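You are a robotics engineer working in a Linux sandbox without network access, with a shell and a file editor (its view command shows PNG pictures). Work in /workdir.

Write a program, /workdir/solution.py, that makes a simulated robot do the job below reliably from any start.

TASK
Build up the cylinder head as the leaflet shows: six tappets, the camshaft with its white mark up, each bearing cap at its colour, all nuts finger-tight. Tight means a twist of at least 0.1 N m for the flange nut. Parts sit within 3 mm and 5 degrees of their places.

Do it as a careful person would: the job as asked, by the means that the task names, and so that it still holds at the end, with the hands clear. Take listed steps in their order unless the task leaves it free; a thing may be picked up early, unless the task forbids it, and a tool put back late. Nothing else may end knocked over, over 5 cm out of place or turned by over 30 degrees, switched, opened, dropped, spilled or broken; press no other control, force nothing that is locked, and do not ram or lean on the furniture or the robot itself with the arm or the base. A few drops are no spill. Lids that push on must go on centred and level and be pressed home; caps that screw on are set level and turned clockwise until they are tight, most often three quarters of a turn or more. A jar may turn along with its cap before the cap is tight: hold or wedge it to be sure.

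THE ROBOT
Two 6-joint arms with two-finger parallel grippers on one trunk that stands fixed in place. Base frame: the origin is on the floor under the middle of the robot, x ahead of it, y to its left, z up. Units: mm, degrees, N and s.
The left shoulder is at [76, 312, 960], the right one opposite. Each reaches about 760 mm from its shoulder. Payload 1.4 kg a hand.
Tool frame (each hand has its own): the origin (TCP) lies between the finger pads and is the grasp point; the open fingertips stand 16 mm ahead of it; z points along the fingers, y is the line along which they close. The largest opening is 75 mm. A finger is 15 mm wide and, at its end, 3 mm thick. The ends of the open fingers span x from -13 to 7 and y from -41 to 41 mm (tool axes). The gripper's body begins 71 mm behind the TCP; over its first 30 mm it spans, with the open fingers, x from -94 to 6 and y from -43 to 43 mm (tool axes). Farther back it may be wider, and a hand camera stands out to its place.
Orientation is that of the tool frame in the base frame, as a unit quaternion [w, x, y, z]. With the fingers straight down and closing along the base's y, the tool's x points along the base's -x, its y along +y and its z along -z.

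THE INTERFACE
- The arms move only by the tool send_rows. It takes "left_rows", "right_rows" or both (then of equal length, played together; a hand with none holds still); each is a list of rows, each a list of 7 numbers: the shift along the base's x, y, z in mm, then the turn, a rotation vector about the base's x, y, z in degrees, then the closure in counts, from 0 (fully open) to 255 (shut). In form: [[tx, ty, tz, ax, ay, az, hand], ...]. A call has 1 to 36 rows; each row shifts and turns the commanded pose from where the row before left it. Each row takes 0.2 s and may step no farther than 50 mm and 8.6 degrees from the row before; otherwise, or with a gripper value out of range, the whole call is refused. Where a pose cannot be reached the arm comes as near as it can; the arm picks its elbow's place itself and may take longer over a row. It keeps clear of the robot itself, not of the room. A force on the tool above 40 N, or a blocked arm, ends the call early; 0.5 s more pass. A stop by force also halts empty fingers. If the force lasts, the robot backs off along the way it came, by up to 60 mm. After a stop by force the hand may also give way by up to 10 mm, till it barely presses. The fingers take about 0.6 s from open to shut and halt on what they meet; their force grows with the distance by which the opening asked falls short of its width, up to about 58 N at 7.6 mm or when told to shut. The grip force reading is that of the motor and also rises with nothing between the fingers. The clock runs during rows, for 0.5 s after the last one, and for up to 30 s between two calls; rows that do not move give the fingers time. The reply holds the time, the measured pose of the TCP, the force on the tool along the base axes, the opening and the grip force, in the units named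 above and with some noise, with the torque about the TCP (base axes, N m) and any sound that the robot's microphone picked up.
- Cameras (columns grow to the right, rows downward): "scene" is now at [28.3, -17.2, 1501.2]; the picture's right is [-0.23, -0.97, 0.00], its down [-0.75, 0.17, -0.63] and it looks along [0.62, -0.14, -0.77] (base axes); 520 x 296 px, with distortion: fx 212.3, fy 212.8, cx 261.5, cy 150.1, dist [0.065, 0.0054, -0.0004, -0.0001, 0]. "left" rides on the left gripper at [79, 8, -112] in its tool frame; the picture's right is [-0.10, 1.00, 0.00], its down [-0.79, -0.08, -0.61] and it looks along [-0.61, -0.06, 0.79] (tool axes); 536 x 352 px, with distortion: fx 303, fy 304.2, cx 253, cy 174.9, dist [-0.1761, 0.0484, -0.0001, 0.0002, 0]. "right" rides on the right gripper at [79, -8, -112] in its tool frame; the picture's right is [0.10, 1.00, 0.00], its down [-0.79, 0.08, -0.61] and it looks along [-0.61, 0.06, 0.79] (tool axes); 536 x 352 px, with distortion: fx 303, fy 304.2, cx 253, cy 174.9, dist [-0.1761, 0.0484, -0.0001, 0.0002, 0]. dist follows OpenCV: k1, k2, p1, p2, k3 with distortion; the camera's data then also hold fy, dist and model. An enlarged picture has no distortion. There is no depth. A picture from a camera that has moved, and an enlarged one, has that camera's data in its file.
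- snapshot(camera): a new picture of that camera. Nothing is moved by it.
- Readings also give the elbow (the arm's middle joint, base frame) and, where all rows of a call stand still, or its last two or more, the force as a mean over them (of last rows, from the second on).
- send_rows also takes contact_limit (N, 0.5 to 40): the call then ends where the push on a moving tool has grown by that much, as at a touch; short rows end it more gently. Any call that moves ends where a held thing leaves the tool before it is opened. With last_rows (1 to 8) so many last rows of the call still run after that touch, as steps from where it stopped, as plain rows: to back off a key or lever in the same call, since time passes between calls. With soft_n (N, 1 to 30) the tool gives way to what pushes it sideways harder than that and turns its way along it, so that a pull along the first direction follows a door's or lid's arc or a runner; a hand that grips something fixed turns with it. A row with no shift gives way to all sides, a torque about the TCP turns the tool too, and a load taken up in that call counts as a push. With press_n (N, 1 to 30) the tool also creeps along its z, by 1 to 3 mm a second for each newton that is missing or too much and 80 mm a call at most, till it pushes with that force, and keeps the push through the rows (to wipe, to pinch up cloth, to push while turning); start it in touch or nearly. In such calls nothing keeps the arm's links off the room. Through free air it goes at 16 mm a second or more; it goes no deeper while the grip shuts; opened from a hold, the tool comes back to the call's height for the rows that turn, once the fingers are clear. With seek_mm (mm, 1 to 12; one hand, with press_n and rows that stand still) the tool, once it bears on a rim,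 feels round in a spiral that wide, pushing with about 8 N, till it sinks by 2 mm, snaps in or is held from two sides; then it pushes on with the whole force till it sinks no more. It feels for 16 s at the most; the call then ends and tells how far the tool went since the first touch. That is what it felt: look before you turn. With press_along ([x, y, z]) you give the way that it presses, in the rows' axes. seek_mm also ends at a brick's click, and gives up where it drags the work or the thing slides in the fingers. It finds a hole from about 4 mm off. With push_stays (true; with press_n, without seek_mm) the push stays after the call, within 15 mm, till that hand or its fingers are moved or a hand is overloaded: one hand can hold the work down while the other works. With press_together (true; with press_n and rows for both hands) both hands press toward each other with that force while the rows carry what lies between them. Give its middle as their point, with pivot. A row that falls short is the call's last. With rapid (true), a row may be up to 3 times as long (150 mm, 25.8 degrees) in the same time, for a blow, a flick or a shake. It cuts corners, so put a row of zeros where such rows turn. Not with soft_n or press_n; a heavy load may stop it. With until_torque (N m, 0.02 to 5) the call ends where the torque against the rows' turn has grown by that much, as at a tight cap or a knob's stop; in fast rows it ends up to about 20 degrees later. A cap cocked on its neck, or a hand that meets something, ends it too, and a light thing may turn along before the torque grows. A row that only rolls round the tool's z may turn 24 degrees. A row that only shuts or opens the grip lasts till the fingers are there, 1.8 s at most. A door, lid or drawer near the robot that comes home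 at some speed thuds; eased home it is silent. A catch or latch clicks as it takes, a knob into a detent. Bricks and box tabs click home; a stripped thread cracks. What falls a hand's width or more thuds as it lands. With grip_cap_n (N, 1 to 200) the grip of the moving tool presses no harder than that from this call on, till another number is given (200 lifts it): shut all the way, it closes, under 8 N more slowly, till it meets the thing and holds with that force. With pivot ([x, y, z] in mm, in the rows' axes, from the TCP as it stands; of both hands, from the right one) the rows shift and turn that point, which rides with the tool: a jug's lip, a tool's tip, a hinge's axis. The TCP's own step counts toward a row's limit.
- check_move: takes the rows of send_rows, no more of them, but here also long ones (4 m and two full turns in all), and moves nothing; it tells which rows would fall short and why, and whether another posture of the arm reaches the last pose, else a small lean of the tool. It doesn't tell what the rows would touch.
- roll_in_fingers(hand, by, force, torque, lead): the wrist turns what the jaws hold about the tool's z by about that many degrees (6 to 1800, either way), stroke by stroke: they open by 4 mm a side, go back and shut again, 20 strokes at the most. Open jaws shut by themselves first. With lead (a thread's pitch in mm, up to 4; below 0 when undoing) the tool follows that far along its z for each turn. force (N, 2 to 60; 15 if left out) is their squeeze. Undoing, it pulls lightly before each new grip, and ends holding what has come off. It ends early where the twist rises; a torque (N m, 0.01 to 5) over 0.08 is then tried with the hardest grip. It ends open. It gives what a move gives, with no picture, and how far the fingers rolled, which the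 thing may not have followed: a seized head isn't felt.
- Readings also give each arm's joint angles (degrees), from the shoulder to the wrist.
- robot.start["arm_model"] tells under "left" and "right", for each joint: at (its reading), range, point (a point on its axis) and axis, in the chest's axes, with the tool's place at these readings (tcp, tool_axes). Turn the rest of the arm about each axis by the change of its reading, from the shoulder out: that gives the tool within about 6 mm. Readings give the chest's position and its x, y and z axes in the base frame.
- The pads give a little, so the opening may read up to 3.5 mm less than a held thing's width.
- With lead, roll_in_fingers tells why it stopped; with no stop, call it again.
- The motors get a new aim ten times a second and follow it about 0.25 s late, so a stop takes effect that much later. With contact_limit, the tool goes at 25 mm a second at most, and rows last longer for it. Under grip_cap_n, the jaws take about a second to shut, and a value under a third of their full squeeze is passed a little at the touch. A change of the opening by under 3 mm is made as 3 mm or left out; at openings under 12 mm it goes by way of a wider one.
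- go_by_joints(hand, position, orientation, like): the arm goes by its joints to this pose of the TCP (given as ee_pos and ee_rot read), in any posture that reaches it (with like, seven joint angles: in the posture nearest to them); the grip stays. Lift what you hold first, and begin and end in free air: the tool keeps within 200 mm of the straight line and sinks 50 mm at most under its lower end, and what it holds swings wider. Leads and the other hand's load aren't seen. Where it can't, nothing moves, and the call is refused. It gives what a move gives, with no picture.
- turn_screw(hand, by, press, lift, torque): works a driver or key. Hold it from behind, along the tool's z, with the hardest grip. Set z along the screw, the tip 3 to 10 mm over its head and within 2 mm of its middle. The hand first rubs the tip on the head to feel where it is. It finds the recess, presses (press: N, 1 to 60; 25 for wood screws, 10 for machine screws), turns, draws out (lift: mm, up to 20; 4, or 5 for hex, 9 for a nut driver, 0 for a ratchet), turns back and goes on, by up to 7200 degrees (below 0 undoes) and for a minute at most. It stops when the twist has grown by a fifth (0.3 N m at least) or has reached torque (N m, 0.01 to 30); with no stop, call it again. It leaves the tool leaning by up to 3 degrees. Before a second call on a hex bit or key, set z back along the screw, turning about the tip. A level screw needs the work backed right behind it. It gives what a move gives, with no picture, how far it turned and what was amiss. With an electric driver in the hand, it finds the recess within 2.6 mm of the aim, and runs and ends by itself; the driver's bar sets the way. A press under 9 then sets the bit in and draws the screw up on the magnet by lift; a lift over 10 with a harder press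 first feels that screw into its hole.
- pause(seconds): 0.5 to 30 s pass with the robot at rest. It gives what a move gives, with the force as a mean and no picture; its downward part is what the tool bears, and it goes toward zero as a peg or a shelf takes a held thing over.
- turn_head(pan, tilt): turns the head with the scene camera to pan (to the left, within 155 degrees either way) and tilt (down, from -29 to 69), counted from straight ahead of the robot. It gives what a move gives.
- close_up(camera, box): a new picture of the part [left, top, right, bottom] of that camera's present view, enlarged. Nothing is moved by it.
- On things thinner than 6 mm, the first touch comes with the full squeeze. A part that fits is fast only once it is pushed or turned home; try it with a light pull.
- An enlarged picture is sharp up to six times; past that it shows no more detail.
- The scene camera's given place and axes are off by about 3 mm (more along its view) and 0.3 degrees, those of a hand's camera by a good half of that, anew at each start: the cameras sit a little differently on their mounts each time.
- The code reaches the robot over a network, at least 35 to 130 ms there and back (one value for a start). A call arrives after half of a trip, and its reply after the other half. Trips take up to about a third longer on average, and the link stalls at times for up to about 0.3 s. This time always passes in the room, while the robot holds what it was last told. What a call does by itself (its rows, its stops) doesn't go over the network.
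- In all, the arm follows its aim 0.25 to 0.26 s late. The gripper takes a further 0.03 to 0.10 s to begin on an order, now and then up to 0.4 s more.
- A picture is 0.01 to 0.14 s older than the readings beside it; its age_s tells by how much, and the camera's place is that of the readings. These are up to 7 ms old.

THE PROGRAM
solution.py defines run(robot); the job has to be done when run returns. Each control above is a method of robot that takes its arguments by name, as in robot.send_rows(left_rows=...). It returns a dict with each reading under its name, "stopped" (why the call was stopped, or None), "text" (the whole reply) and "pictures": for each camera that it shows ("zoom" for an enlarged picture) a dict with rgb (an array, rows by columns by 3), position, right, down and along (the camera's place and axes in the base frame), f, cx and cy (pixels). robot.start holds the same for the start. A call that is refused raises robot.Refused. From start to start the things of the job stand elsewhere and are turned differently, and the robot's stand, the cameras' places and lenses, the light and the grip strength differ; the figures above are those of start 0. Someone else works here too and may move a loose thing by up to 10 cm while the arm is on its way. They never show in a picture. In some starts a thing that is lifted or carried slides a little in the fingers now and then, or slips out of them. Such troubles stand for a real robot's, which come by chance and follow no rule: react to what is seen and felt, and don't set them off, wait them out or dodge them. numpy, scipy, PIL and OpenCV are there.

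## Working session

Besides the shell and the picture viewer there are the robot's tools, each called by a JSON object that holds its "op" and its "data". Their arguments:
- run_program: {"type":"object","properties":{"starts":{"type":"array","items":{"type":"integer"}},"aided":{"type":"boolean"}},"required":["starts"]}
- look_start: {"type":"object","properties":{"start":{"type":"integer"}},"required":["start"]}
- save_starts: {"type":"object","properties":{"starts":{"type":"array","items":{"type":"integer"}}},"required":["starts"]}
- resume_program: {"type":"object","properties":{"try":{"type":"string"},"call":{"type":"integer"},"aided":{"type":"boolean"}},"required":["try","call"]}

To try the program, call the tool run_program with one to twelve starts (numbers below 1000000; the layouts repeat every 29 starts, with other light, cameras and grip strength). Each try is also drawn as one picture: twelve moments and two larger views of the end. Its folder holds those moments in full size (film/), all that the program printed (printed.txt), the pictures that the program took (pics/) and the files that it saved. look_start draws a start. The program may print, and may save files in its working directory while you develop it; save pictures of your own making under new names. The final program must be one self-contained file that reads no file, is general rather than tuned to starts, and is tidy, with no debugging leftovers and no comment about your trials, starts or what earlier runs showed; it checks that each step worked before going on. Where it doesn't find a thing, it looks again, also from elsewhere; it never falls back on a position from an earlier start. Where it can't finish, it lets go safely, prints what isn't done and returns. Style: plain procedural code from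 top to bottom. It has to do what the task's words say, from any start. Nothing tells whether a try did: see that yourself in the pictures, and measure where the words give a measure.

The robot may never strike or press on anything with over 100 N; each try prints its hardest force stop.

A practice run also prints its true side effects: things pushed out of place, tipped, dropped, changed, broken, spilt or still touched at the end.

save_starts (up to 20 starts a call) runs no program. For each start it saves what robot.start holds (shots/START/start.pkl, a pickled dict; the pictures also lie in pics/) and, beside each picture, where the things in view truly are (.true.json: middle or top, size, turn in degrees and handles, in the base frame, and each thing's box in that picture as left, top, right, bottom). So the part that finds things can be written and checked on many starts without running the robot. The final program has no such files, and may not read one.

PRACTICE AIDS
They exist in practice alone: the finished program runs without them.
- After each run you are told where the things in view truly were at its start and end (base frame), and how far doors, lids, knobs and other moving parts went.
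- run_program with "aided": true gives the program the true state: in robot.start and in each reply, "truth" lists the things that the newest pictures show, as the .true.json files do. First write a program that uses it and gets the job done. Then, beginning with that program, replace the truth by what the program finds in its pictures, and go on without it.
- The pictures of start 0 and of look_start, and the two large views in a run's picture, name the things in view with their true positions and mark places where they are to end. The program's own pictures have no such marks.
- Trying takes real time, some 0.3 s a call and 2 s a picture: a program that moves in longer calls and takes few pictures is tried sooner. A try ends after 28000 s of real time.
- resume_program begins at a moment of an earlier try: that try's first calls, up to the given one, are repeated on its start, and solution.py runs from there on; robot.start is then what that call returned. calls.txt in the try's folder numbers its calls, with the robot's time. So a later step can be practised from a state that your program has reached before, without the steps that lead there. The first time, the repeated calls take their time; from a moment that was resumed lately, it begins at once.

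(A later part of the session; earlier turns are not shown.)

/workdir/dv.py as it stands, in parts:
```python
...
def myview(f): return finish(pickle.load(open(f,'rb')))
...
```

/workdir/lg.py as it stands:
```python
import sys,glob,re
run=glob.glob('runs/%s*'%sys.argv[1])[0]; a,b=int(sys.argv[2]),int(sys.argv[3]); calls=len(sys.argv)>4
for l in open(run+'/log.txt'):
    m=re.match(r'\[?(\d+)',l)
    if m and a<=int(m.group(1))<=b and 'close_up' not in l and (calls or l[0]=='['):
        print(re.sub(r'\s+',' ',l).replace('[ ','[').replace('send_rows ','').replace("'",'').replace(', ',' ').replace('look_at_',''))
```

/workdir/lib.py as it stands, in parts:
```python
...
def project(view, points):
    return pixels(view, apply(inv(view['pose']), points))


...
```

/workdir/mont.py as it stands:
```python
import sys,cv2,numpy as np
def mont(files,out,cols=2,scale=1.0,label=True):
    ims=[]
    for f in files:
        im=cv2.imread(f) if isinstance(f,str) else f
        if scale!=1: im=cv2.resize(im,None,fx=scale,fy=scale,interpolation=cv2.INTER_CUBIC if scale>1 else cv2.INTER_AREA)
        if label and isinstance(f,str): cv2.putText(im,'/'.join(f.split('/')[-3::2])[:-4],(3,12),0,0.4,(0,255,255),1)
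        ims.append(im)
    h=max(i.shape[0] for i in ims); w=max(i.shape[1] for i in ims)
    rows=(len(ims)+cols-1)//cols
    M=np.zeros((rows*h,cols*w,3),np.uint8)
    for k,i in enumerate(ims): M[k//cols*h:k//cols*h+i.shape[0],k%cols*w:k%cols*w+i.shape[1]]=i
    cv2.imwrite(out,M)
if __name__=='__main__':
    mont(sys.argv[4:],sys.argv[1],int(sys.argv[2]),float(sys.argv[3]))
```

View /workdir/tmp/a.png

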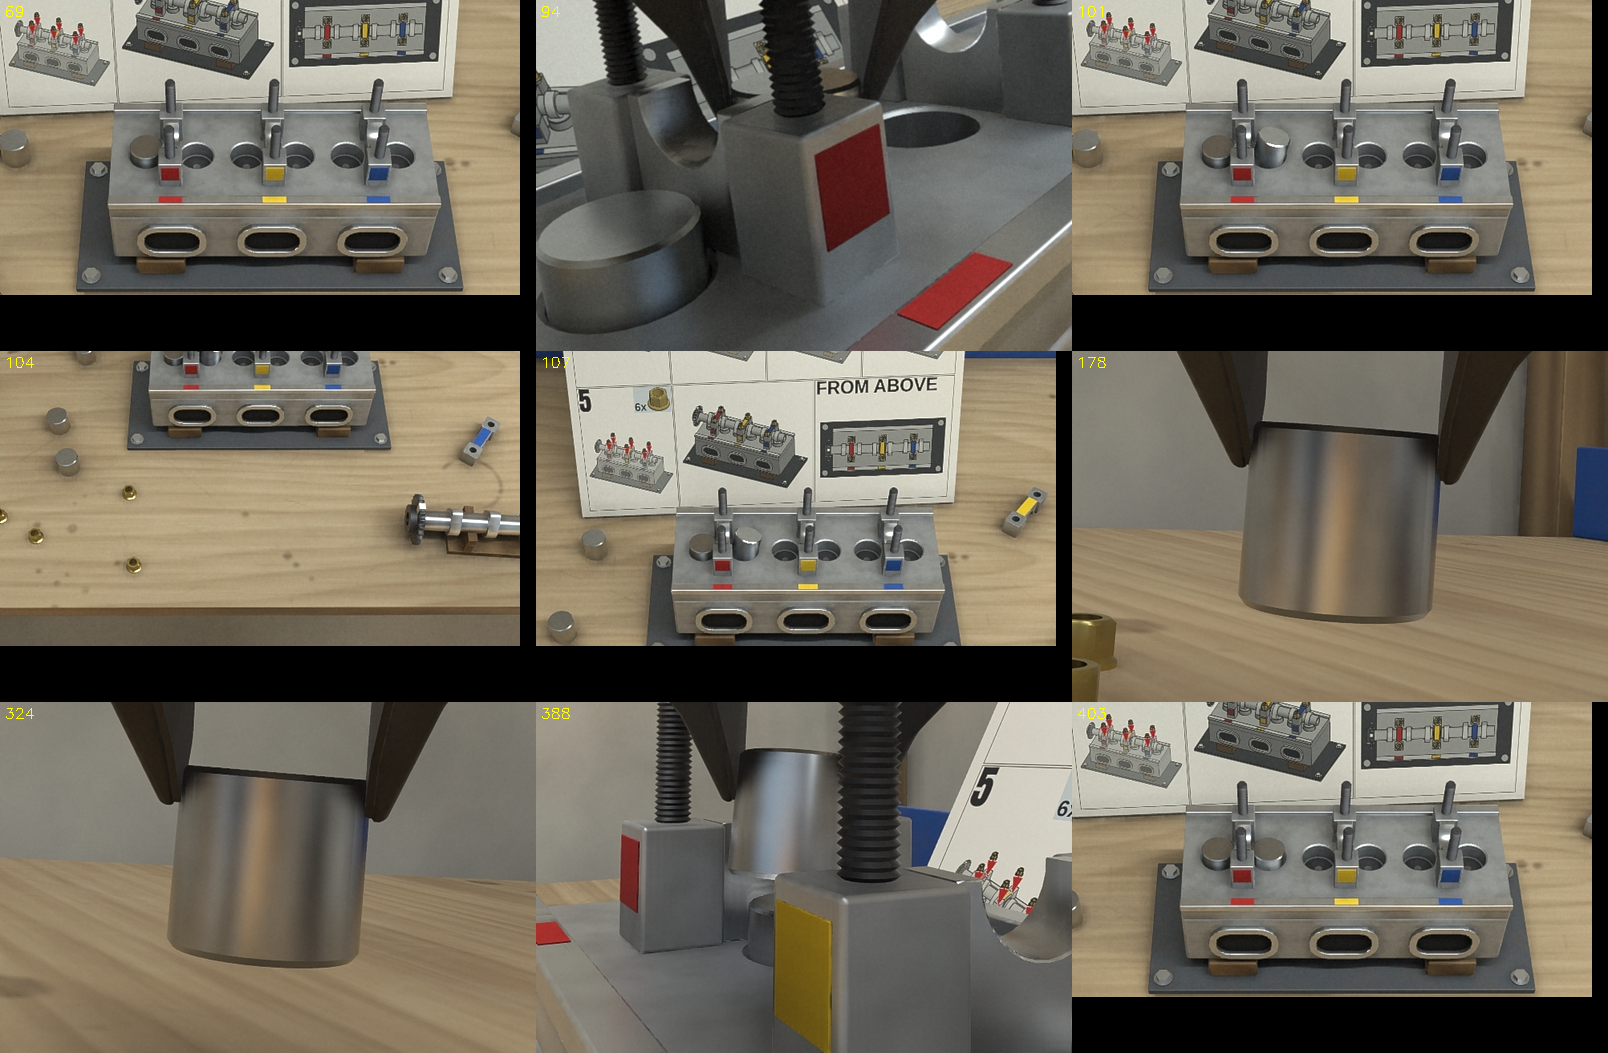

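```bash
cd /workdir && ./py lg.py 063_start232 420 473 | grep -v -E "nudge|sight|load" | cut -c1-150;  ./py lg.py 063_start232 496 592 | grep -v -E "nudge|sight|load" | cut -c1-150; cat > tmp/t37.py <<'EOF'
from dv import *
ims=[]
for b,n,y in ((69,101,60),(403,458,20),(473,592,-20)):
    v=myview('runs/063_start232/my/%04d.pkl'%n); u=project(v,np.array([0,y,10.])); ims.append(cv2.resize(cv2.getRectSubPix((v['rgb'][:,:,::-1]*255).astype('u1'),(100,90),tuple(u)),None,fx=5,fy=5,interpolation=cv2.INTER_CUBIC))
mont(ims,'tmp/a.png',3)
EOF
./py tmp/t37.py
```

```text
[420] pick [-8.74 -0.24 31.35 0. 134.49 0. ] 
[420] attitude_for az 50 sink 1 
[424] work 0.58 [0.35 22.75 30.8 -2.76 -2.74 0.01] 
[427] work 0.56 [-1.94 21.94 6.15 -2.61 -2.7 0.01] 
[428] settle 0.96 [1.29 20.66 6.91 -3.71 -4.43 0.01] 
[429] work 0.45 [1.06 20.69 6.74 -3.49 -4.17 0.01] 
[429] align True 
[430] land [-0.09 20.14 -1.26 -3.74 -3.56 0.03] [-0.05 1.6 -0.11 -0.11 -0.07 -0.05] 
[431] work 0.43 [0.27 20.28 -0.65 -3.87 -3.58 0.04] 
[432] work_in [0.56 21.85 -5.45 -2.8 -3.23 0. ] [-0.18 1.8 1.38 1.63 0.47 0.78] 
[433] work 0.43 [1.87 21.98 -2.72 -2.47 -2.36 0.01] 
[434] work_in [2.94 21.53 -4.46 -2.24 -3.42 -0.02] [0.08 2.39 1.84 3.59 0.93 0.52] 
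[435] work 0.41 [2.85 22.91 -2.18 -1.84 -2.5 -0. ] 
[436] attitude_for az 50 sink -2 
[441] work 0.58 [-1.94 15.98 27.44 -6.93 -2.5 0.2 ] 
[444] work 0.56 [-0.98 21.26 9.35 -3.04 -3.16 0.01] 
[446] settle 0.52 [1. 20.56 5.72 -3.39 -3.48 0.02] 
[447] work 0.42 [0.77 20.2 5.04 -3.33 -3.43 0.01] 
[447] align True 
[448] land [0.04 19.84 -1.01 -3.52 -2.98 0.03] [-0.05 1.53 -0.15 -0.11 -0.12 -0. ] 
[449] work 0.38 [0.61 19.91 -1.06 -3.95 -3.21 0.04] 
[450] work_in [0.8 20.61 -5.25 -3.39 -3.44 0.02] [-0.35 2. 0.9 1.99 -0.46 0.67] 
[451] work 0.41 [1.5 21.18 -3.62 -3.28 -3.65 0.01] 
[453] let_go 
[458] newly_at [-0.3 20.17 -4.59 -1.94 -9.07 0. ] 
[465] settle 0.29 [-5.77 22.19 40.54] 
[466] land [-6.5 22.69 33.03] [-0.13 1.62 -0.18 -0.16 -0.08 0.02] 
[467] work_in [-7.51 33.88 13.46] [0.45 3.43 1.51 4.78 -1.51 -0.01] 
[468] press_home 6 
[473] newly_at [-0.09 20.12 -12.56 -0.42 -1.81 -0. ] 
[473] STEP tappet (0 -20) 829.4 
[496] let_go 
[496] put_down 
[496] route none RESCUE 
[496] route ===== tappet [-132. 45.] -> [0. -20.] right az 10 tilt 50 via None cost 46 
[504] lie_of tappet 504 [-132. 45. -88.] 0.64 180 
[504] look_at True 0.64 [-129.47 48.7 -77.54] lean 0 
[506] look_at True 0.65 [-129.1 49.64 -77.68] lean 0 
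[507] settle 0.33 [-135.69 48.57 -62.33] 
[508] set_fingers 24.6 
[510] pick [-6.75 -0.3 26.62 0.03 129.9 0.07] 
[510] attitude_for az 70 sink 4 
[516] work 0.56 [0.43 -18.84 38.77 -0.6 -0.38 0. ] 
[519] work 0.45 [0.46 -18.52 13.04 0.02 0.08 -0. ] 
[520] settle 0.46 [0.77 -19.83 4.32 -0.72 -0.64 0. ] 
[521] work 0.45 [0.36 -19.77 4.25 -0.78 -0.67 0. ] 
[521] align True 
[522] land [-0.25 -19.99 -2.05 -0.9 -0.22 0. ] [-0.04 1.44 -0.5 0.24 -0.13 -0.1 ] 
[523] work 0.43 [-0.28 -20.08 -1.8 -0.89 -0.2 0. ] 
[524] work_in [-0.77 -18.55 -6.33 0. 0.11 -0. ] [-0.12 1.61 0.89 0.85 1.27 0.55] 
[525] work 0.43 [0.05 -18.55 -2.37 -2.01 0.98 -0.01] 
[526] work_in [0.98 -19.1 -1.98 -1.64 -0.82 0.01] [-0.55 2.62 2.19 0.55 0.2 1.51] 
[527] work 0.41 [1.19 -18.98 -1.51 -2.56 -0.41 0.02] 
[528] attitude_for az 70 sink -2 
[533] work 0.53 [-2.1 -19.8 25.05 -3.36 -1.39 0.06] 
[533] attitude_for az 20 sink 4 
[539] work 0.58 [1.19 -25.29 35.32 4.07 3.06 -0.06] 
[542] work 0.58 [1.8 -23. 13.39 3.72 0.97 0.01] 
[543] settle 0.81 [1.5 -19.66 6.88 4.16 1.29 0.01] 
[544] work 0.46 [0.82 -20.01 6.93 4.06 1.3 0.01] 
[544] align True 
[545] land [0.7 -20.11 -0.62 3.91 1.66 -0.01] [-0.04 1.41 -0.35 0.26 0. -0.08] 
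[546] work 0.34 [1.13 -19.95 -0.32 3.87 0.93 0.02] 
[547] work_in [0.61 -20.15 -1.61 3.8 1.12 0.01] [0.06 2.45 0.36 2.47 0.32 0.12] 
[548] work 0.22 [0.78 -20.11 -1.63 3.53 0.62 0.02] 
[549] work_in [0.42 -20.18 -1.99 3.49 0.86 0.01] [-0.09 3.13 0.53 4.37 -0.03 0.29] 
[550] work 0.25 [0.49 -20.18 -1.94 3.49 0.53 0.02] 
[551] attitude_for az 70 sink 1 
[556] work 0.54 [-1.68 -20.78 27.33 -0.59 0.94 -0.01] 
```

View /workdir/tmp/a.png

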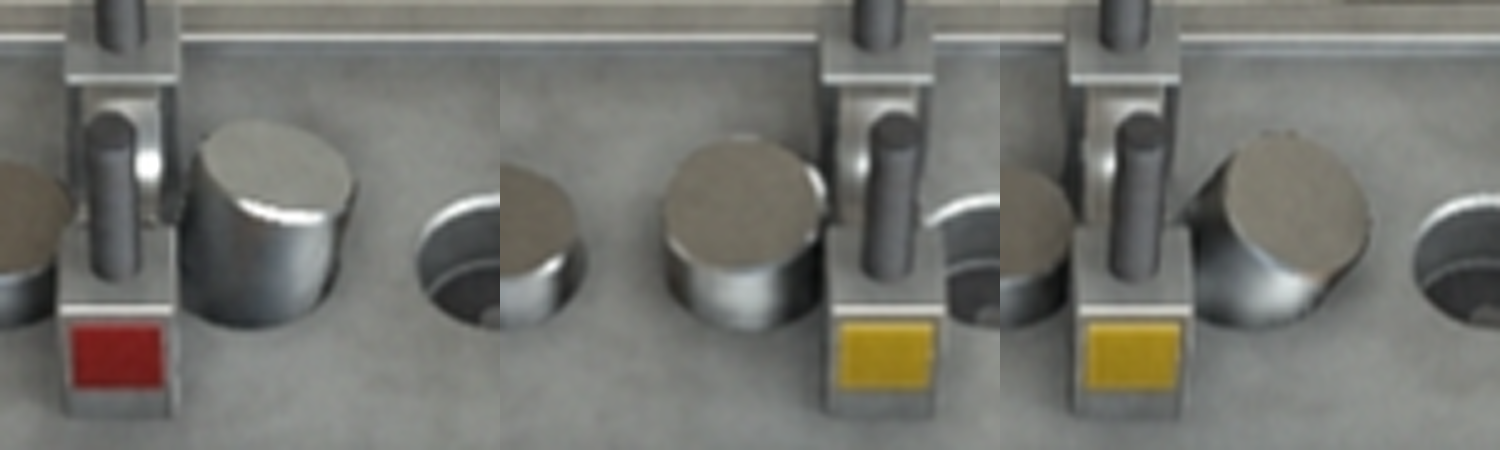

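```bash
cd /workdir && grep -n -E "STEP camshaft|STEP red|TROUBLE" runs/063_start247/say.txt | cut -c1-150; a=$(grep "STEP camshaft" runs/063_start247/say.txt | tr -d '[]' | cut -d' ' -f1); b=$(grep "STEP red" runs/063_start247/say.txt | tr -d '[]' | cut -d' ' -f1); N=130 ./py lg.py 063_start247 $a $b | grep -v -E "nudge|recognise|lead" | cut -c1-170
```

```text
277:[328] STEP camshaft (0, 0) 539.6
312:[363] TROUBLE At the camshaft: the camshaft is not plainly seen over its place
339:[396] TROUBLE At the camshaft: the camshaft sits askew in the fingers
372:[436] TROUBLE At the camshaft: the right arm cannot reach that far
478:[533] STEP red cap (0, 80) 828.9
947:[1106] TROUBLE At the nut: the left arm did not get there: stopped in row 1 (left hand): the force on the tool passed its limit at 40 N (the readi
1283:[1554] TROUBLE The head is built up and all nuts are tight.
[328] STEP camshaft (0 0) 539.6 
[329] route ===== camshaft [-184. -256.] -> [0. 0.] right az 81 tilt 30 via None cost 26 
[334] look_at True 0.43 [-179.52 -236.97 -51.9 ] lean 0 
[337] look_at True 0.54 [-179.28 -236.97 -52.08] lean 0 
[339] settle 0.95 [-180.06 -219.96 -42.68] 
[340] set_fingers 21.7 
[343] load 0.42 [35.79 0.11 -8.64] 
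[343] pick [-3.21 35.53 9.11 -107.29 97.99 7.55] 
[343] attitude_for az 0 sink 7 
[348] load 0.27 [35.79 0.11 -8.64] 
[348] sight right 18 0.54 [-0.1 1.9 2.2 0.2 -0.3 0.2] chi 8.2 q [27. 50. 53. 44. 72. -60.] 
[348] work 0.54 [2.22 2.33 67.36 0.43 -0.12 0.53] 
[348] attitude_for az 0 sink 7 
[353] load 0.27 [35.79 0.11 -8.64] 
[353] sight right 18 0.54 [-0.5 1.1 0.6 0. -0.1 0.1] chi 3.8 q [27. 51. 53. 44. 72. -60.] 
[353] work 0.54 [1.65 1.88 65.56 0.34 0.08 0.41] 
[353] attitude_for az 0 sink 7 
[358] load 0.29 [35.79 0.11 -8.64] 
[358] sight right 18 0.57 [-0. 0.7 0.5 0. -0.1 0.1] chi 2.5 q [27. 50. 54. 44. 72. -60.] 
[358] work 0.57 [-0.06 0.01 62.43 0. 0.29 0.29] 
[358] attitude_for az 0 sink 7 
[363] load 0.26 [35.79 0.11 -8.64] 
[363] sight right 18 0.58 [-0.2 0.4 0.4 0. -0. 0. ] chi 0.8 q [27. 50. 52. 45. 72. -60.] 
[363] work 0.58 [2.47 1.36 73.94 0.43 -0.35 0.18] 
[363] TROUBLE At the camshaft: the camshaft is not plainly seen over its place 
[364] route ===== camshaft [-184. -256.] -> [0. 0.] right az 81 tilt 10 via None cost 33 
[364] route ===== camshaft [-126. -1.] -> [0. 0.] left az -91 tilt 27 via None cost 29 
[364] route ===== camshaft [-171. -1.] -> [0. 0.] left az -61 tilt 27 via None cost 28 
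[364] route ===== camshaft [-125. 54.] -> [0. 0.] left az -91 tilt 27 via None cost 29 
[364] route ===== camshaft [-36. -386.] -> [0. 0.] right az -2 tilt 13 via None cost 36 
[364] route ===== camshaft [-36. -386.] -> [0. 0.] right az -31 tilt 33 via None cost 47 
[364] route ===== camshaft [-126. -386.] -> [0. 0.] right az -91 tilt 33 via None cost 47 
[364] landing [-183.99 -255.55 -53. ] lean 0 tilt 29 
[369] load 0.26 [35.79 0.11 -8.64] 
[372] let_go 
[372] put_down cpu 3 
[377] newly_at None 
[384] route ===== camshaft [-181. -256.] -> [0. 0.] right az 81 tilt 10 via None cost 33 
[388] look_at True 0.57 [-176.43 -235.95 -53.1 ] lean 6 
[391] look_at True 0.6 [-176.1 -236.08 -52.49] lean 6 
[392] settle 0.43 [-177.89 -216.59 -45.16] 
[393] set_fingers 23.6 
[396] load 0.48 [39.57 -0.52 4.34] 
[396] pick [-3.93 38.23 10.4 -112.35 110.5 -11. ] 
[396] TROUBLE At the camshaft: the camshaft sits askew in the fingers 
[397] route ===== camshaft [-184. -256.] -> [0. 0.] right az 81 tilt 10 via None cost 33 
[397] route ===== camshaft [-126. -1.] -> [0. 0.] left az -91 tilt 27 via None cost 29 
[397] route ===== camshaft [-125. 54.] -> [0. 0.] left az -91 tilt 27 via None cost 29 
[397] route ===== camshaft [-171. -1.] -> [0. 0.] left az -61 tilt 27 via None cost 28 
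[397] route ===== camshaft [-36. -386.] -> [0. 0.] right az -2 tilt 13 via None cost 36 
[397] route ===== camshaft [-126. -386.] -> [0. 0.] right az -91 tilt 13 via None cost 35 
[397] route ===== camshaft [-36. -386.] lean 40 -> [0. 0.] right az -30 tilt 23 via None cost 36 
[397] landing [-183.99 -255.55 -53. ] lean 0 tilt 10 
[401] load 0.47 [39.54 -0.48 4.36] 
[404] let_go 
[404] put_down 
[410] newly_at None 
[417] route ===== camshaft [-181. -256.] -> [0. 0.] right az 81 tilt 10 via None cost 33 
[422] look_at True 0.44 [-176.53 -237.17 -52.96] lean 0 
[425] look_at True 0.58 [-176.3 -236.55 -53.02] lean 0 
[426] settle 0.76 [-176.73 -217.34 -45. ] 
[427] set_fingers 23.9 
[430] load 0.42 [39.65 -0.55 4.39] 
[430] pick [-4.12 38.41 9.94 -111.9 109.92 -13.05] 
[430] attitude_for az 0 sink 7 
[436] load 0.49 [39.42 -0.54 4.89] 
[436] sight right 18 0.52 [-0.4 1.1 0.4 0.1 -0.1 0.1] chi 3.2 q [33. 58. 35. 57. 93. -56.] 
[436] work 0.52 [4.26 4.12 77.84 2.81 -7.84 -0.07] 
[436] TROUBLE At the camshaft: the right arm cannot reach that far 
[437] route ===== camshaft [-184. -256.] -> [0. 0.] left az -99 tilt 30 via None cost 46 
[437] route ===== camshaft [-126. -1.] -> [0. 0.] left az -91 tilt 27 via None cost 29 
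[437] route ===== camshaft [-171. -1.] -> [0. 0.] left az -61 tilt 27 via None cost 28 
[437] route ===== camshaft [-125. 54.] -> [0. 0.] left az -91 tilt 27 via None cost 29 
[437] route ===== camshaft [-36. -386.] -> [0. 0.] right az -1 tilt 33 via None cost 48 
[437] route ===== camshaft [-126. -386.] -> [0. 0.] right az -91 tilt 33 via None cost 47 
[437] route ===== camshaft [-36. -386.] lean 40 -> [0. 0.] right az -30 tilt 23 via None cost 36 
[437] landing [-170.51 -1. -67.7 ] lean 3 tilt 13 
[442] load 0.43 [39.43 -0.55 4.64] 
[445] let_go 
[445] put_down cpu 3 
[450] newly_at None 
[458] lie_of nut 458 [-261. 130. -88.] 0.56 108 
[458] find_fallen nut 2 [(0.013 [-261.0 130.0 -78.0]) (0.012 [-261.0 131.0 -78.0])] [array([-272. 122. -81.])] 
[458] route ===== camshaft [-172. -2.] lean 12 -> [0. 0.] left az -60 tilt 17 via [-184. -257.] cost 2 RESCUE 
[458] route ===== camshaft [-172. -2.] lean 12 -> [0. 0.] left az -60 tilt 17 via [-184. -257.] cost 49 
[463] look_at True 0.48 [-182.58 15.63 -66.59] lean 12 
[466] look_at True 0.54 [-184.09 14.23 -66.64] lean 12 
[468] settle 1.0 [-196.99 32.27 -55.25] 
[469] set_fingers 21.7 
[472] load 0.45 [-37.13 -0.03 23.83] 
[472] pick [0.08 43.01 9.83 116.57 116.76 -20.78] 
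[472] route ===== camshaft [-215. 109.] -> [0. 0.] left az -91 tilt 27 via None cost 29 
[472] route ===== camshaft [-170. 109.] -> [0. 0.] left az -91 tilt 27 via None cost 29 
[472] route ===== camshaft [-215. 54.] -> [0. 0.] left az -91 tilt 27 via None cost 29 
```

```bash
cd /workdir && N=130 ./py lg.py 063_start247 472 533 | grep -v -E "nudge|recognise|lead|route" | cut -c1-170; ./py tmp/v.py 063_start247 3 342 347 348 395 435 457; N=60 ./py lg.py 063_start247 1085 1125 | cut -c1-200; grep -E "^(110[3-9]) " runs/063_start247/log.txt | cut -c1-330; cat src/8_nuts.py
```

```text
[472] load 0.45 [-37.13 -0.03 23.83] 
[472] pick [0.08 43.01 9.83 116.57 116.76 -20.78] 
[472] landing [-170.25 109. -67.7 ] lean 3 tilt 17 cpu 8 
[477] load 0.46 [-37.09 -0.04 23.75] 
[480] let_go 
[480] put_down cpu 8 
[486] look_at False 0.28 [-161.48 125.13 -65.21] lean 8 
[486] pick False 
[492] look_at True 0.44 [-161.91 125.06 -65.83] lean 8 
[495] look_at True 0.52 [-161.68 126.09 -65.94] lean 7 
[496] settle 0.53 [-162.44 150.14 -55.52] 
[497] set_fingers 21.7 
[500] load 0.45 [-33.95 0.24 29.8 ] 
[500] pick [-2.74 44.25 8.69 108.2 98.8 -11.05] 
[500] attitude_for az 0 sink 7 
[507] load 0.48 [-34.3 0.14 30.39] 
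[507] sight left 18 0.67 [1.6 0. 4.3 0.1 -0.6 0.3] chi 13.1 q [30. 54. 43. 48. 73. -57.] 
[507] work 0.67 [8.01 -2.52 85.8 -1.29 -3.04 0.29] 
[510] load 0.48 [-34.02 0.24 30.21] 
[510] sight left 8 0.67 [0.1 -0.4 0.9 -0. -0.1 -0.1] chi 2.9 q [30. 54. 49. 44. 73. -57.] 
[510] work 0.67 [3.15 -1.68 57.13 -0.93 -1.16 -0.17] 
[514] settle 1.25 [2.26 -1.03 42.24 -0.25 0.04 -0.15] 
[516] load 0.49 [-33.88 0.34 30. ] 
[516] sight left 0 0.65 [0. 0.1 -0.2 0. 0. 0. ] chi 0.5 q [30. 56. 48. 44. 73. -57.] 
[516] work 0.65 [2.38 -0.65 42.16 -0.28 0.02 -0.1 ] 
[516] align True 
[517] land [0.28 0.59 26.63 0.36 1.19 -0.1 ] [-0.05 -2.62 -2.14 -4.52 -1.24 -0.28] 
[519] load 0.5 [-34.05 0.38 29.96] 
[519] sight left 0 0.62 [-0.2 -0.1 -0.1 0. 0. -0. ] chi 0.3 q [30. 57. 49. 44. 73. -57.] 
[519] work 0.62 [0.1 0.39 26.62 0.13 1.32 -0.09] 
[521] let_go 
[526] newly_at [0.33 -0.03 26.11 -0.08 -0.48 -0.07] 
[533] STEP red cap (0 80) 828.9 
[1087] sight left 0 0.57 [0.2 0.5 0.3 0. -0. 0.1] chi 0.8 q [36. 49. 68. 19. 130. 39.] 
[1087] nut_height 43.8 
[1087] settle 0.45 [15.65 79.44 61.83] 
[1089] set_fingers 28.1 
[1092] sight left 0 0.55 [0.1 0.2 0.2 0. -0. 0. ] chi 0.1 q [36. 49. 68. 20. 130. 39.] 
[1092] nut_height 43.8 
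[1098] newly_at [23.99 80.05 44.48 0.23 1.7 0.42] 
[1098] STEP nut (-24 80) 2085.3 
[1099] route ===== nut [-118. 435.] -> [-24. 80.] left az -39 tilt 38 via None cost 21 
[1102] lie_of nut 1102 [-118. 435. -88.] 0.67 1 
[1102] look_at True 0.67 [-119.05 434.53 -83.8 ] lean 1 
[1104] look_at True 0.67 [-118.91 433.96 -83.18] lean 0 
[1105] nudge [0. 0. 0. -0.36 -1. -0.35] [-0.02 -0.05 -0.03 0.09 -0.73 -0.39] 
[1105] settle 0.92 [-124.64 437.96 -69.45] 
[1106] TROUBLE At the nut: the left arm did not get there: stopped in row 1 (left hand): the force on the tool passed its limit at 40 N (the readings are from after the stop); the commanded pose is no
[1107] set_fingers 26.2 
[1112] newly_at None 
[1119] recognise {camshaft: [] cap: [] tappet: [] nut: [[-117 434] [-216 366] [-189 306]]} [113. 4. 11.] 
[1119] route ===== nut [-189. 306.] -> [-24. 80.] left az -69 tilt 38 via None cost 22 
[1122] lie_of nut 1122 [-189. 306. -88.] 0.68 1 
[1122] look_at True 0.68 [-190.13 305.43 -83.46] lean 0 
[1124] look_at True 0.7 [-190.1 304.78 -83.03] lean 0 
[1125] nudge [0. 0. 0. -0.27 -0.57 -0.8 ] [0. -0.1 -0.05 0.28 -0.57 -0.82] 
[1125] settle 0.79 [-193.41 309.71 -69.12] 
1103 send_rows {'left_rows': 6} t 2093.1 ([449.5, 393.0, 756.8], [-1.4, 0.5, 4.4], [-0.02, 0.01, 0.01], 34.2, 0.1, [-21, 35, 0, 118, 5, 60, -52]) []
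1104 close_up {'camera': 'left', 'box': [174, 87, 331, 191]} t None 
1105 send_rows {'left_rows': 17} t 2097.2 ([449.9, 392.5, 758.0], [-1.6, 0.0, 1.3], [0.02, -0.03, 0.02], 34.2, 0.2, [-21, 35, 0, 118, 5, 59, -52]) []
1106 send_rows {'left_rows': 1, 'grip_cap_n': 40} t 2098.5 ([451.0, 392.4, 759.4], [1.1, 0.4, -0.3], [0.0, 0.02, 0.03], 12.2, 37.1, [-21, 35, 0, 118, 5, 59, -52]) ['stops so far: 1, the hardest at 40 N', 'stopped in row 1 (left hand): the force on the tool passed its limit at 40 N (the readings are from after the stop); the comm
1107 send_rows {'left_rows': 1} t 2099.4 ([451.0, 392.5, 759.4], [0.8, 0.1, 0.4], [0.01, 0.01, -0.02], 26.2, 0.1, [-21, 35, 0, 118, 5, 59, -52]) ['stops so far: 1, the hardest at 40 N']
1108 send_rows {'left_rows': 5} t 2101.0 ([449.6, 390.4, 805.8], [-0.4, -0.4, -2.5], [0.05, -0.05, -0.06], 26.2, 0.0, [-21, 27, 0, 116, 15, 59, -52]) ['stops so far: 1, the hardest at 40 N']
1109 send_rows {'left_rows': 12} t 2104.1 ([226.1, 500.6, 1019.6], [0.3, -0.5, -1.3], [-0.01, -0.02, -0.04], 26.2, 0.0, [-44, 5, 0, 91, 85, 90, -43]) ['stops so far: 1, the hardest at 40 N']


# ---------------------------------------------------------------- turning the nuts
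# The fingers hold the nut while the whole hand swings round the stud, stroke by stroke.

PITCH, NUT_OPENING, TWIST = 1.25, 28, 0.2


def stroke_for(part):
    """The hand, its grip and the first and last azimuth of the handiest stroke round a nut."""
    x, y = part['place']
    around = [(T, solid) for T, solid in obstacles(part) if solid[:2] != (x, y) or solid[6] != STUD_TOP]
    azimuths, options = np.arange(170, -171, -5.0), []
    for hand, tilt in itertools.product(HANDS, TILTS):
        poses = shift(x, y, KINDS['nut']['seat']) @ spin(2, azimuths) @ pinch(4, tilt)
        costs = np.max([pose_costs(hand, shift(0, 0, up) @ poses, NUT_OPENING, around, 3, 14 - up) for up in (0, 7)], 0)
        for span in (120, 60, 55, 50, 45, 40, 35):
            worst = np.lib.stride_tricks.sliding_window_view(costs, span // 5 + 1).max(1)
            first = azimuths[worst.argmin()]
            cost = 3 * worst.min() + 1500 / span + 4 * (span % 60 > 0) + 0.15 * abs(tilt - 10)
            options.append((cost, hand, pinch(4, tilt), first, first - span))
    cost, *stroke = cheapest(options)
    if cost == np.inf:
        raise Trouble('no hand can turn the %s' % part['name'])
    return stroke


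def nut_height(hand, part, heights):
    """Measures the height of a nut on its stud, near one of the heights; the first if it does not show."""
    view = take(hand, (*part['place'], np.mean(heights) + 5), 100)
    masked = dict(view, barred=view['barred'].copy())
    bar(masked, shift(*part['place'], 0), [(0, 0, 0, 0, 7, min(heights), max(heights) + 10)])
    sight_head(hand, [masked])
    fits = [fit([dict(view, pose=camera_pose(hand))], nut_model, shift(*part['place'], height) @ turn,
                spread(0.5, 0.5, 3, 2, 2, 20), blurs=(8, 5, 3, 1.7, 1)) for height in heights for turn in turns_of('nut')]
    T, _, support = max(fits, key=lambda result: result[2])
    return T[2, 3] if support > 0.3 else heights[0]


def tighten(part):
    """Runs a nut down its stud until it stands on the cap and has twice resisted the fingers."""
    hand, grip, first, last = stroke_for(part)
    arm, seat, height, offset = arms[hand], KINDS['nut']['seat'], part['pose'][2, 3], np.zeros(3)

    def at(azimuth):
        return shift(*part['place'], max(height - 2, seat + 0.4)) @ spin(2, azimuth) @ grip

    def swing(start, end, stride, aside=(0, 0, 0), **options):
        azimuths = np.linspace(start, end, int(np.ceil(abs(end - start) / stride)) + 1)[1:]
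        follow(hand, list(joints_for(hand, shift(aside) @ at(azimuths))), free=False, **options)

    def stroke():
        """Turns the nut once. Tells why that ended early, if it did."""
        gently = height - PITCH * (first - last) / 360 < seat + 0.5
        try:
            swing(first, last, 4 if gently else 7, regrip=0, grip_cap_n=40, **({'until_torque': TWIST} if gently else {}))
        except Trouble as stop:
            if 'torque' not in str(stop) and 'left the tool' not in str(stop):
                raise
            return str(stop)
        return ''

    world['failures'].append((hand, at(first)))
    travel(hand, over(hand, at(first), 26), NUT_OPENING)
    find_head_again(hand)
    height = nut_height(hand, part, [height])
    line(hand, at(first), 5)
    resisted, missed, unseen = 0, 0, np.inf
    for _ in range(int(4500 / (first - last))):
        if unseen >= 350 or height < seat + 1:
            height, unseen = nut_height(hand, part, [height]), 0
        if resisted >= 2 and height < seat + 1:
            world['failures'].pop()
            return lift(hand)
        settle(hand, at(first), (4, 4, 2.8, 6, 6, 12), PADS, tries=2)
        stop = stroke()
        reached = np.clip(heading(tool_pose(hand) @ inv(grip)), last, first - 1)
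        if 9 < arm['gap'] < 16.8:
            resisted = (resisted + ('torque' in stop)) * bool(stop)
            height, unseen = max(seat, height - PITCH * (first - reached) / 360), unseen + first - last
        else:
            missed, unseen = missed + 1, np.inf
        if stop:
            set_fingers(hand, NUT_OPENING)
            go_by_joints(hand, resting(hand, arm['q']))
        swing(reached, first, 7, offset, regrip=NUT_OPENING)
        if not stop:
            offset = np.clip(offset + 0.7 * miss_at(hand, at(first), PADS, False)[0][:3], -6, 6)
        if missed > 5:
            break
    raise Trouble('the %s does not become tight' % part['name'])
```

View /workdir/tmp/a.png

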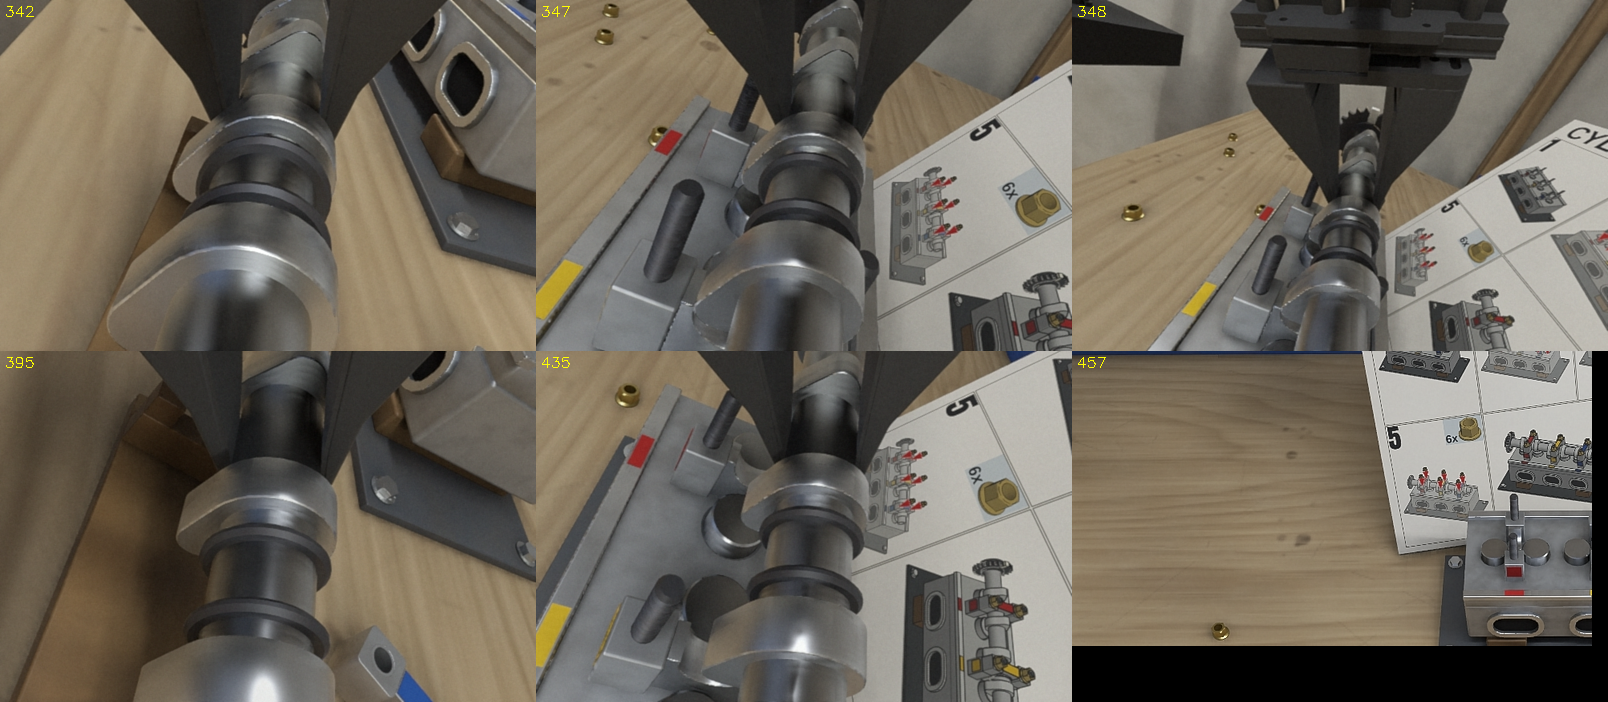

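```bash
cd /workdir && wc -l src/*.py && cat mk.sh && cat src/9_job.py
```

```text
   227 src/1_kin.py
   226 src/2_move.py
   211 src/3_see.py
   231 src/4_models.py
    86 src/5_survey.py
   278 src/5b_parts.py
   361 src/6_plan.py
   260 src/7_handle.py
    91 src/8_nuts.py
   175 src/9_job.py
  2146 total
#!/bin/bash
# mk.sh [experiment.py]: builds lib.py (dev import) and solution.py
cd /workdir; cat src/[0-9]*.py > lib.py
if [ -n "$1" ]; then cat lib.py hooks.py $1 > solution.py; else cp lib.py solution.py; fi
python3 -c "import solution"


# ---------------------------------------------------------------- the job

STEPS = ([('tappet', (0, y)) for y in BORES] + [('camshaft', (0, 0))] + [(colour + ' cap', (0, y)) for colour, y in BEARINGS.items()]
         + [('nut', (x, BEARINGS[colour])) for colour in ('yellow', 'red', 'blue') for x in (STUD_X, -STUD_X)])
HIDING_PLACES = [(105, 70), (105, -70)] + [(x, y) for y in (220, -220, 0, 420, -420) for x in (-170, 0, 170) if y or x < 0]


def mishaps():
    """What can end a step; a ValueError comes from a fit or a posture that has no solution."""
    return Trouble, ValueError, world['robot'].Refused


def park(*hands):
    for hand in hands:
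        if np.abs(arms[hand]['q'] - parked(hand)).max() > 8:
            travel(hand, parked(hand))
            go_by_joints(hand, parked(hand))


def clear_for(hand):
    park(*set(HANDS) - {hand})


def get_bearings(hand):
    """Learns an arm's errors from two looks at the head, with the arm well short of its full length."""
    s, seen = HANDS[hand], 0
    for place, azimuth in (((-70, 70 * s, 110), -25), ((-40, 60 * s, 90), -60), ((-90, 30 * s, 110), -40), ((-60, 90 * s, 130), -50)):
        ways = [shift(place) @ spin(2, azimuth * s) @ shift(-back, 0, 0) @ reach(0, 25) for back in range(0, 240, 10)]
        ways = joints_for(hand, np.array(ways))
        follow(hand, [ways[np.minimum(joint_room(ways), 22).argmax()]], 30)
        calm(hand)
        seen += sight_head(hand, [take(hand)], 18 if seen else 45) > 0.4
        if seen == 2:
            return park(hand)
    raise Trouble('the %s hand does not see the head' % hand)


def get_ready():
    for hand in HANDS:
        go_by_joints(hand, parked(hand))
    find_head()
    survey()
    for hand in HANDS:
        find_fingers(hand)
        get_bearings(hand)


def loose(name):
    return [part for part in world['parts'] if part['name'] == name and part['state'] == 'loose']


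def search(name):
    """Looks for a missing part with the hands' cameras: behind the head, and everywhere if there is no other like it."""
    known = loose(name)
    for spot in HIDING_PLACES[:2 if known else None]:
        hand, q = vantage(spot)
        if hand:
            clear_for(hand)
            travel(hand, q, OPEN)
            view = take(hand)
            sight_head(hand, [view])
            guesses = [(score, middle(kind_of(hinted), tries[0]), view, None) for score, hinted, tries, _ in recognise([view])
                       if hinted != 'camshaft' and (hinted == 'nut') == (name == 'nut')]
            if not loose(name) and name != 'camshaft':
                find_fallen(name, guesses)
            if len(loose(name)) > len(known):
                return loose(name)[len(known):]
    return known


def bring(parts, place):
    """Brings one of the parts to a place on the head, by way of the table where it needs another grip."""
    mouth = shift(*place, KINDS[parts[0]['kind']]['mouth'])
    for _ in range(12):
        upright = [part for part in parts if stands(part) or part['kind'] == 'camshaft']
        cost, *plan = rescue([part for part in parts if not stands(part) and part['kind'] != 'camshaft'])
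        if upright and cost == np.inf:
            cost, *plan = route(upright, mouth)
        if parts[0]['kind'] != 'camshaft' and (cost == np.inf or misses_at(plan[0]['kind'], plan[0]['pose']) > 1):
            effort, part = min(((raking(part)[0], part) for part in parts), key=lambda option: option[0])
            if effort < np.inf:
                return rake(part)
        if cost == np.inf:
            break
        part, hand, turn, grip, spots = plan
        clear_for(hand)
        if not pick(hand, part, turn, grip):
            continue
        if spots:
            put_down(hand, spots)
            continue
        insert(hand, mouth)
        world['parts'] = [other for other in world['parts'] if other is not part]
        return
    raise Trouble('no hand can bring the %s to its place' % parts[0]['name'])


def is_seated(part, within):
    """Whether a part is seen to lie within that distance of its place, and the camshaft with its mark up."""
    off = step_between(shift(*part['place'], KINDS[part['kind']]['seat']), part['pose'])
    return np.linalg.norm(off[:3]) < within and (part['kind'] != 'camshaft' or np.linalg.norm(off[3:]) < 3.5)


def make_safe():
    """Puts down whatever is held, and takes both hands clear."""
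    for hand, arm in arms.items():
        for _ in range(3):
            try:
                if arm['part']:
                    lift(hand)
                    put_down(hand, free_spots(arm['part']))
                elif np.abs(arm['q'] - parked(hand)).max() > 8:
                    set_fingers(hand, min(OPEN, arm['gap'] + 14))
                    lift(hand, 48)
                park(hand)
                break
            except mishaps() as trouble:
                print('While clearing away:', trouble)


def install(name, place):
    """Keeps at one part until the scene camera shows it in its place."""
    before, tight, fruitless, presses = view_of_head(), name != 'nut', 0, 0
    for attempt in range(16):
        try:
            park(*HANDS)
            part = newly_at(name, place, before, view_of_head()) if attempt else None
            if attempt and not part:
                survey()
            world['parts'] = [other for other in world['parts'] if other.get('place') != place or other['state'] == 'fitted'] + [part] * bool(part)
            if not part:
                parts = search(name) if name in missing() and (attempt % 4 < 2 or not loose(name)) else loose(name)
                if not parts:
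                    fruitless += 1
                    world['failures'].clear()
                    raise Trouble('no %s is to be found' % name)
                bring(parts, place)
            elif tight and is_seated(part, 2.5 + presses / 2):
                part.update(state='fitted', pose=shift(*place, KINDS[part['kind']]['seat']))
                return
            elif name == 'nut':
                tighten(part)
                tight = True
            elif name != 'camshaft' and part['pose'][2, 3] < KINDS[part['kind']]['mouth'] - 2 and presses < 4:
                presses += 1
                press_home(part, 3 + 3 * presses)
            else:
                bring([part], place)
        except mishaps() as trouble:
            print('At the %s: %s' % (name, trouble))
            make_safe()
            if any(arm['part'] for arm in arms.values()) or fruitless > 2:
                break
    raise Trouble('the %s could not be fitted' % name)


def run(robot):
    wake(robot)
    done = 0
    try:
        get_ready()
        for name, place in STEPS:
            if done and kind_of(name) != kind_of(STEPS[done - 1][0]):
                survey()
            install(name, place)
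            done += 1
    except mishaps() as trouble:
        print('Giving up:', trouble)
        make_safe()
    for name, place in STEPS[done:]:
        print('Not done: the %s at %s on the head' % (name, place))
    if done == len(STEPS):
        print('The head is built up and all nuts are tight.')
```

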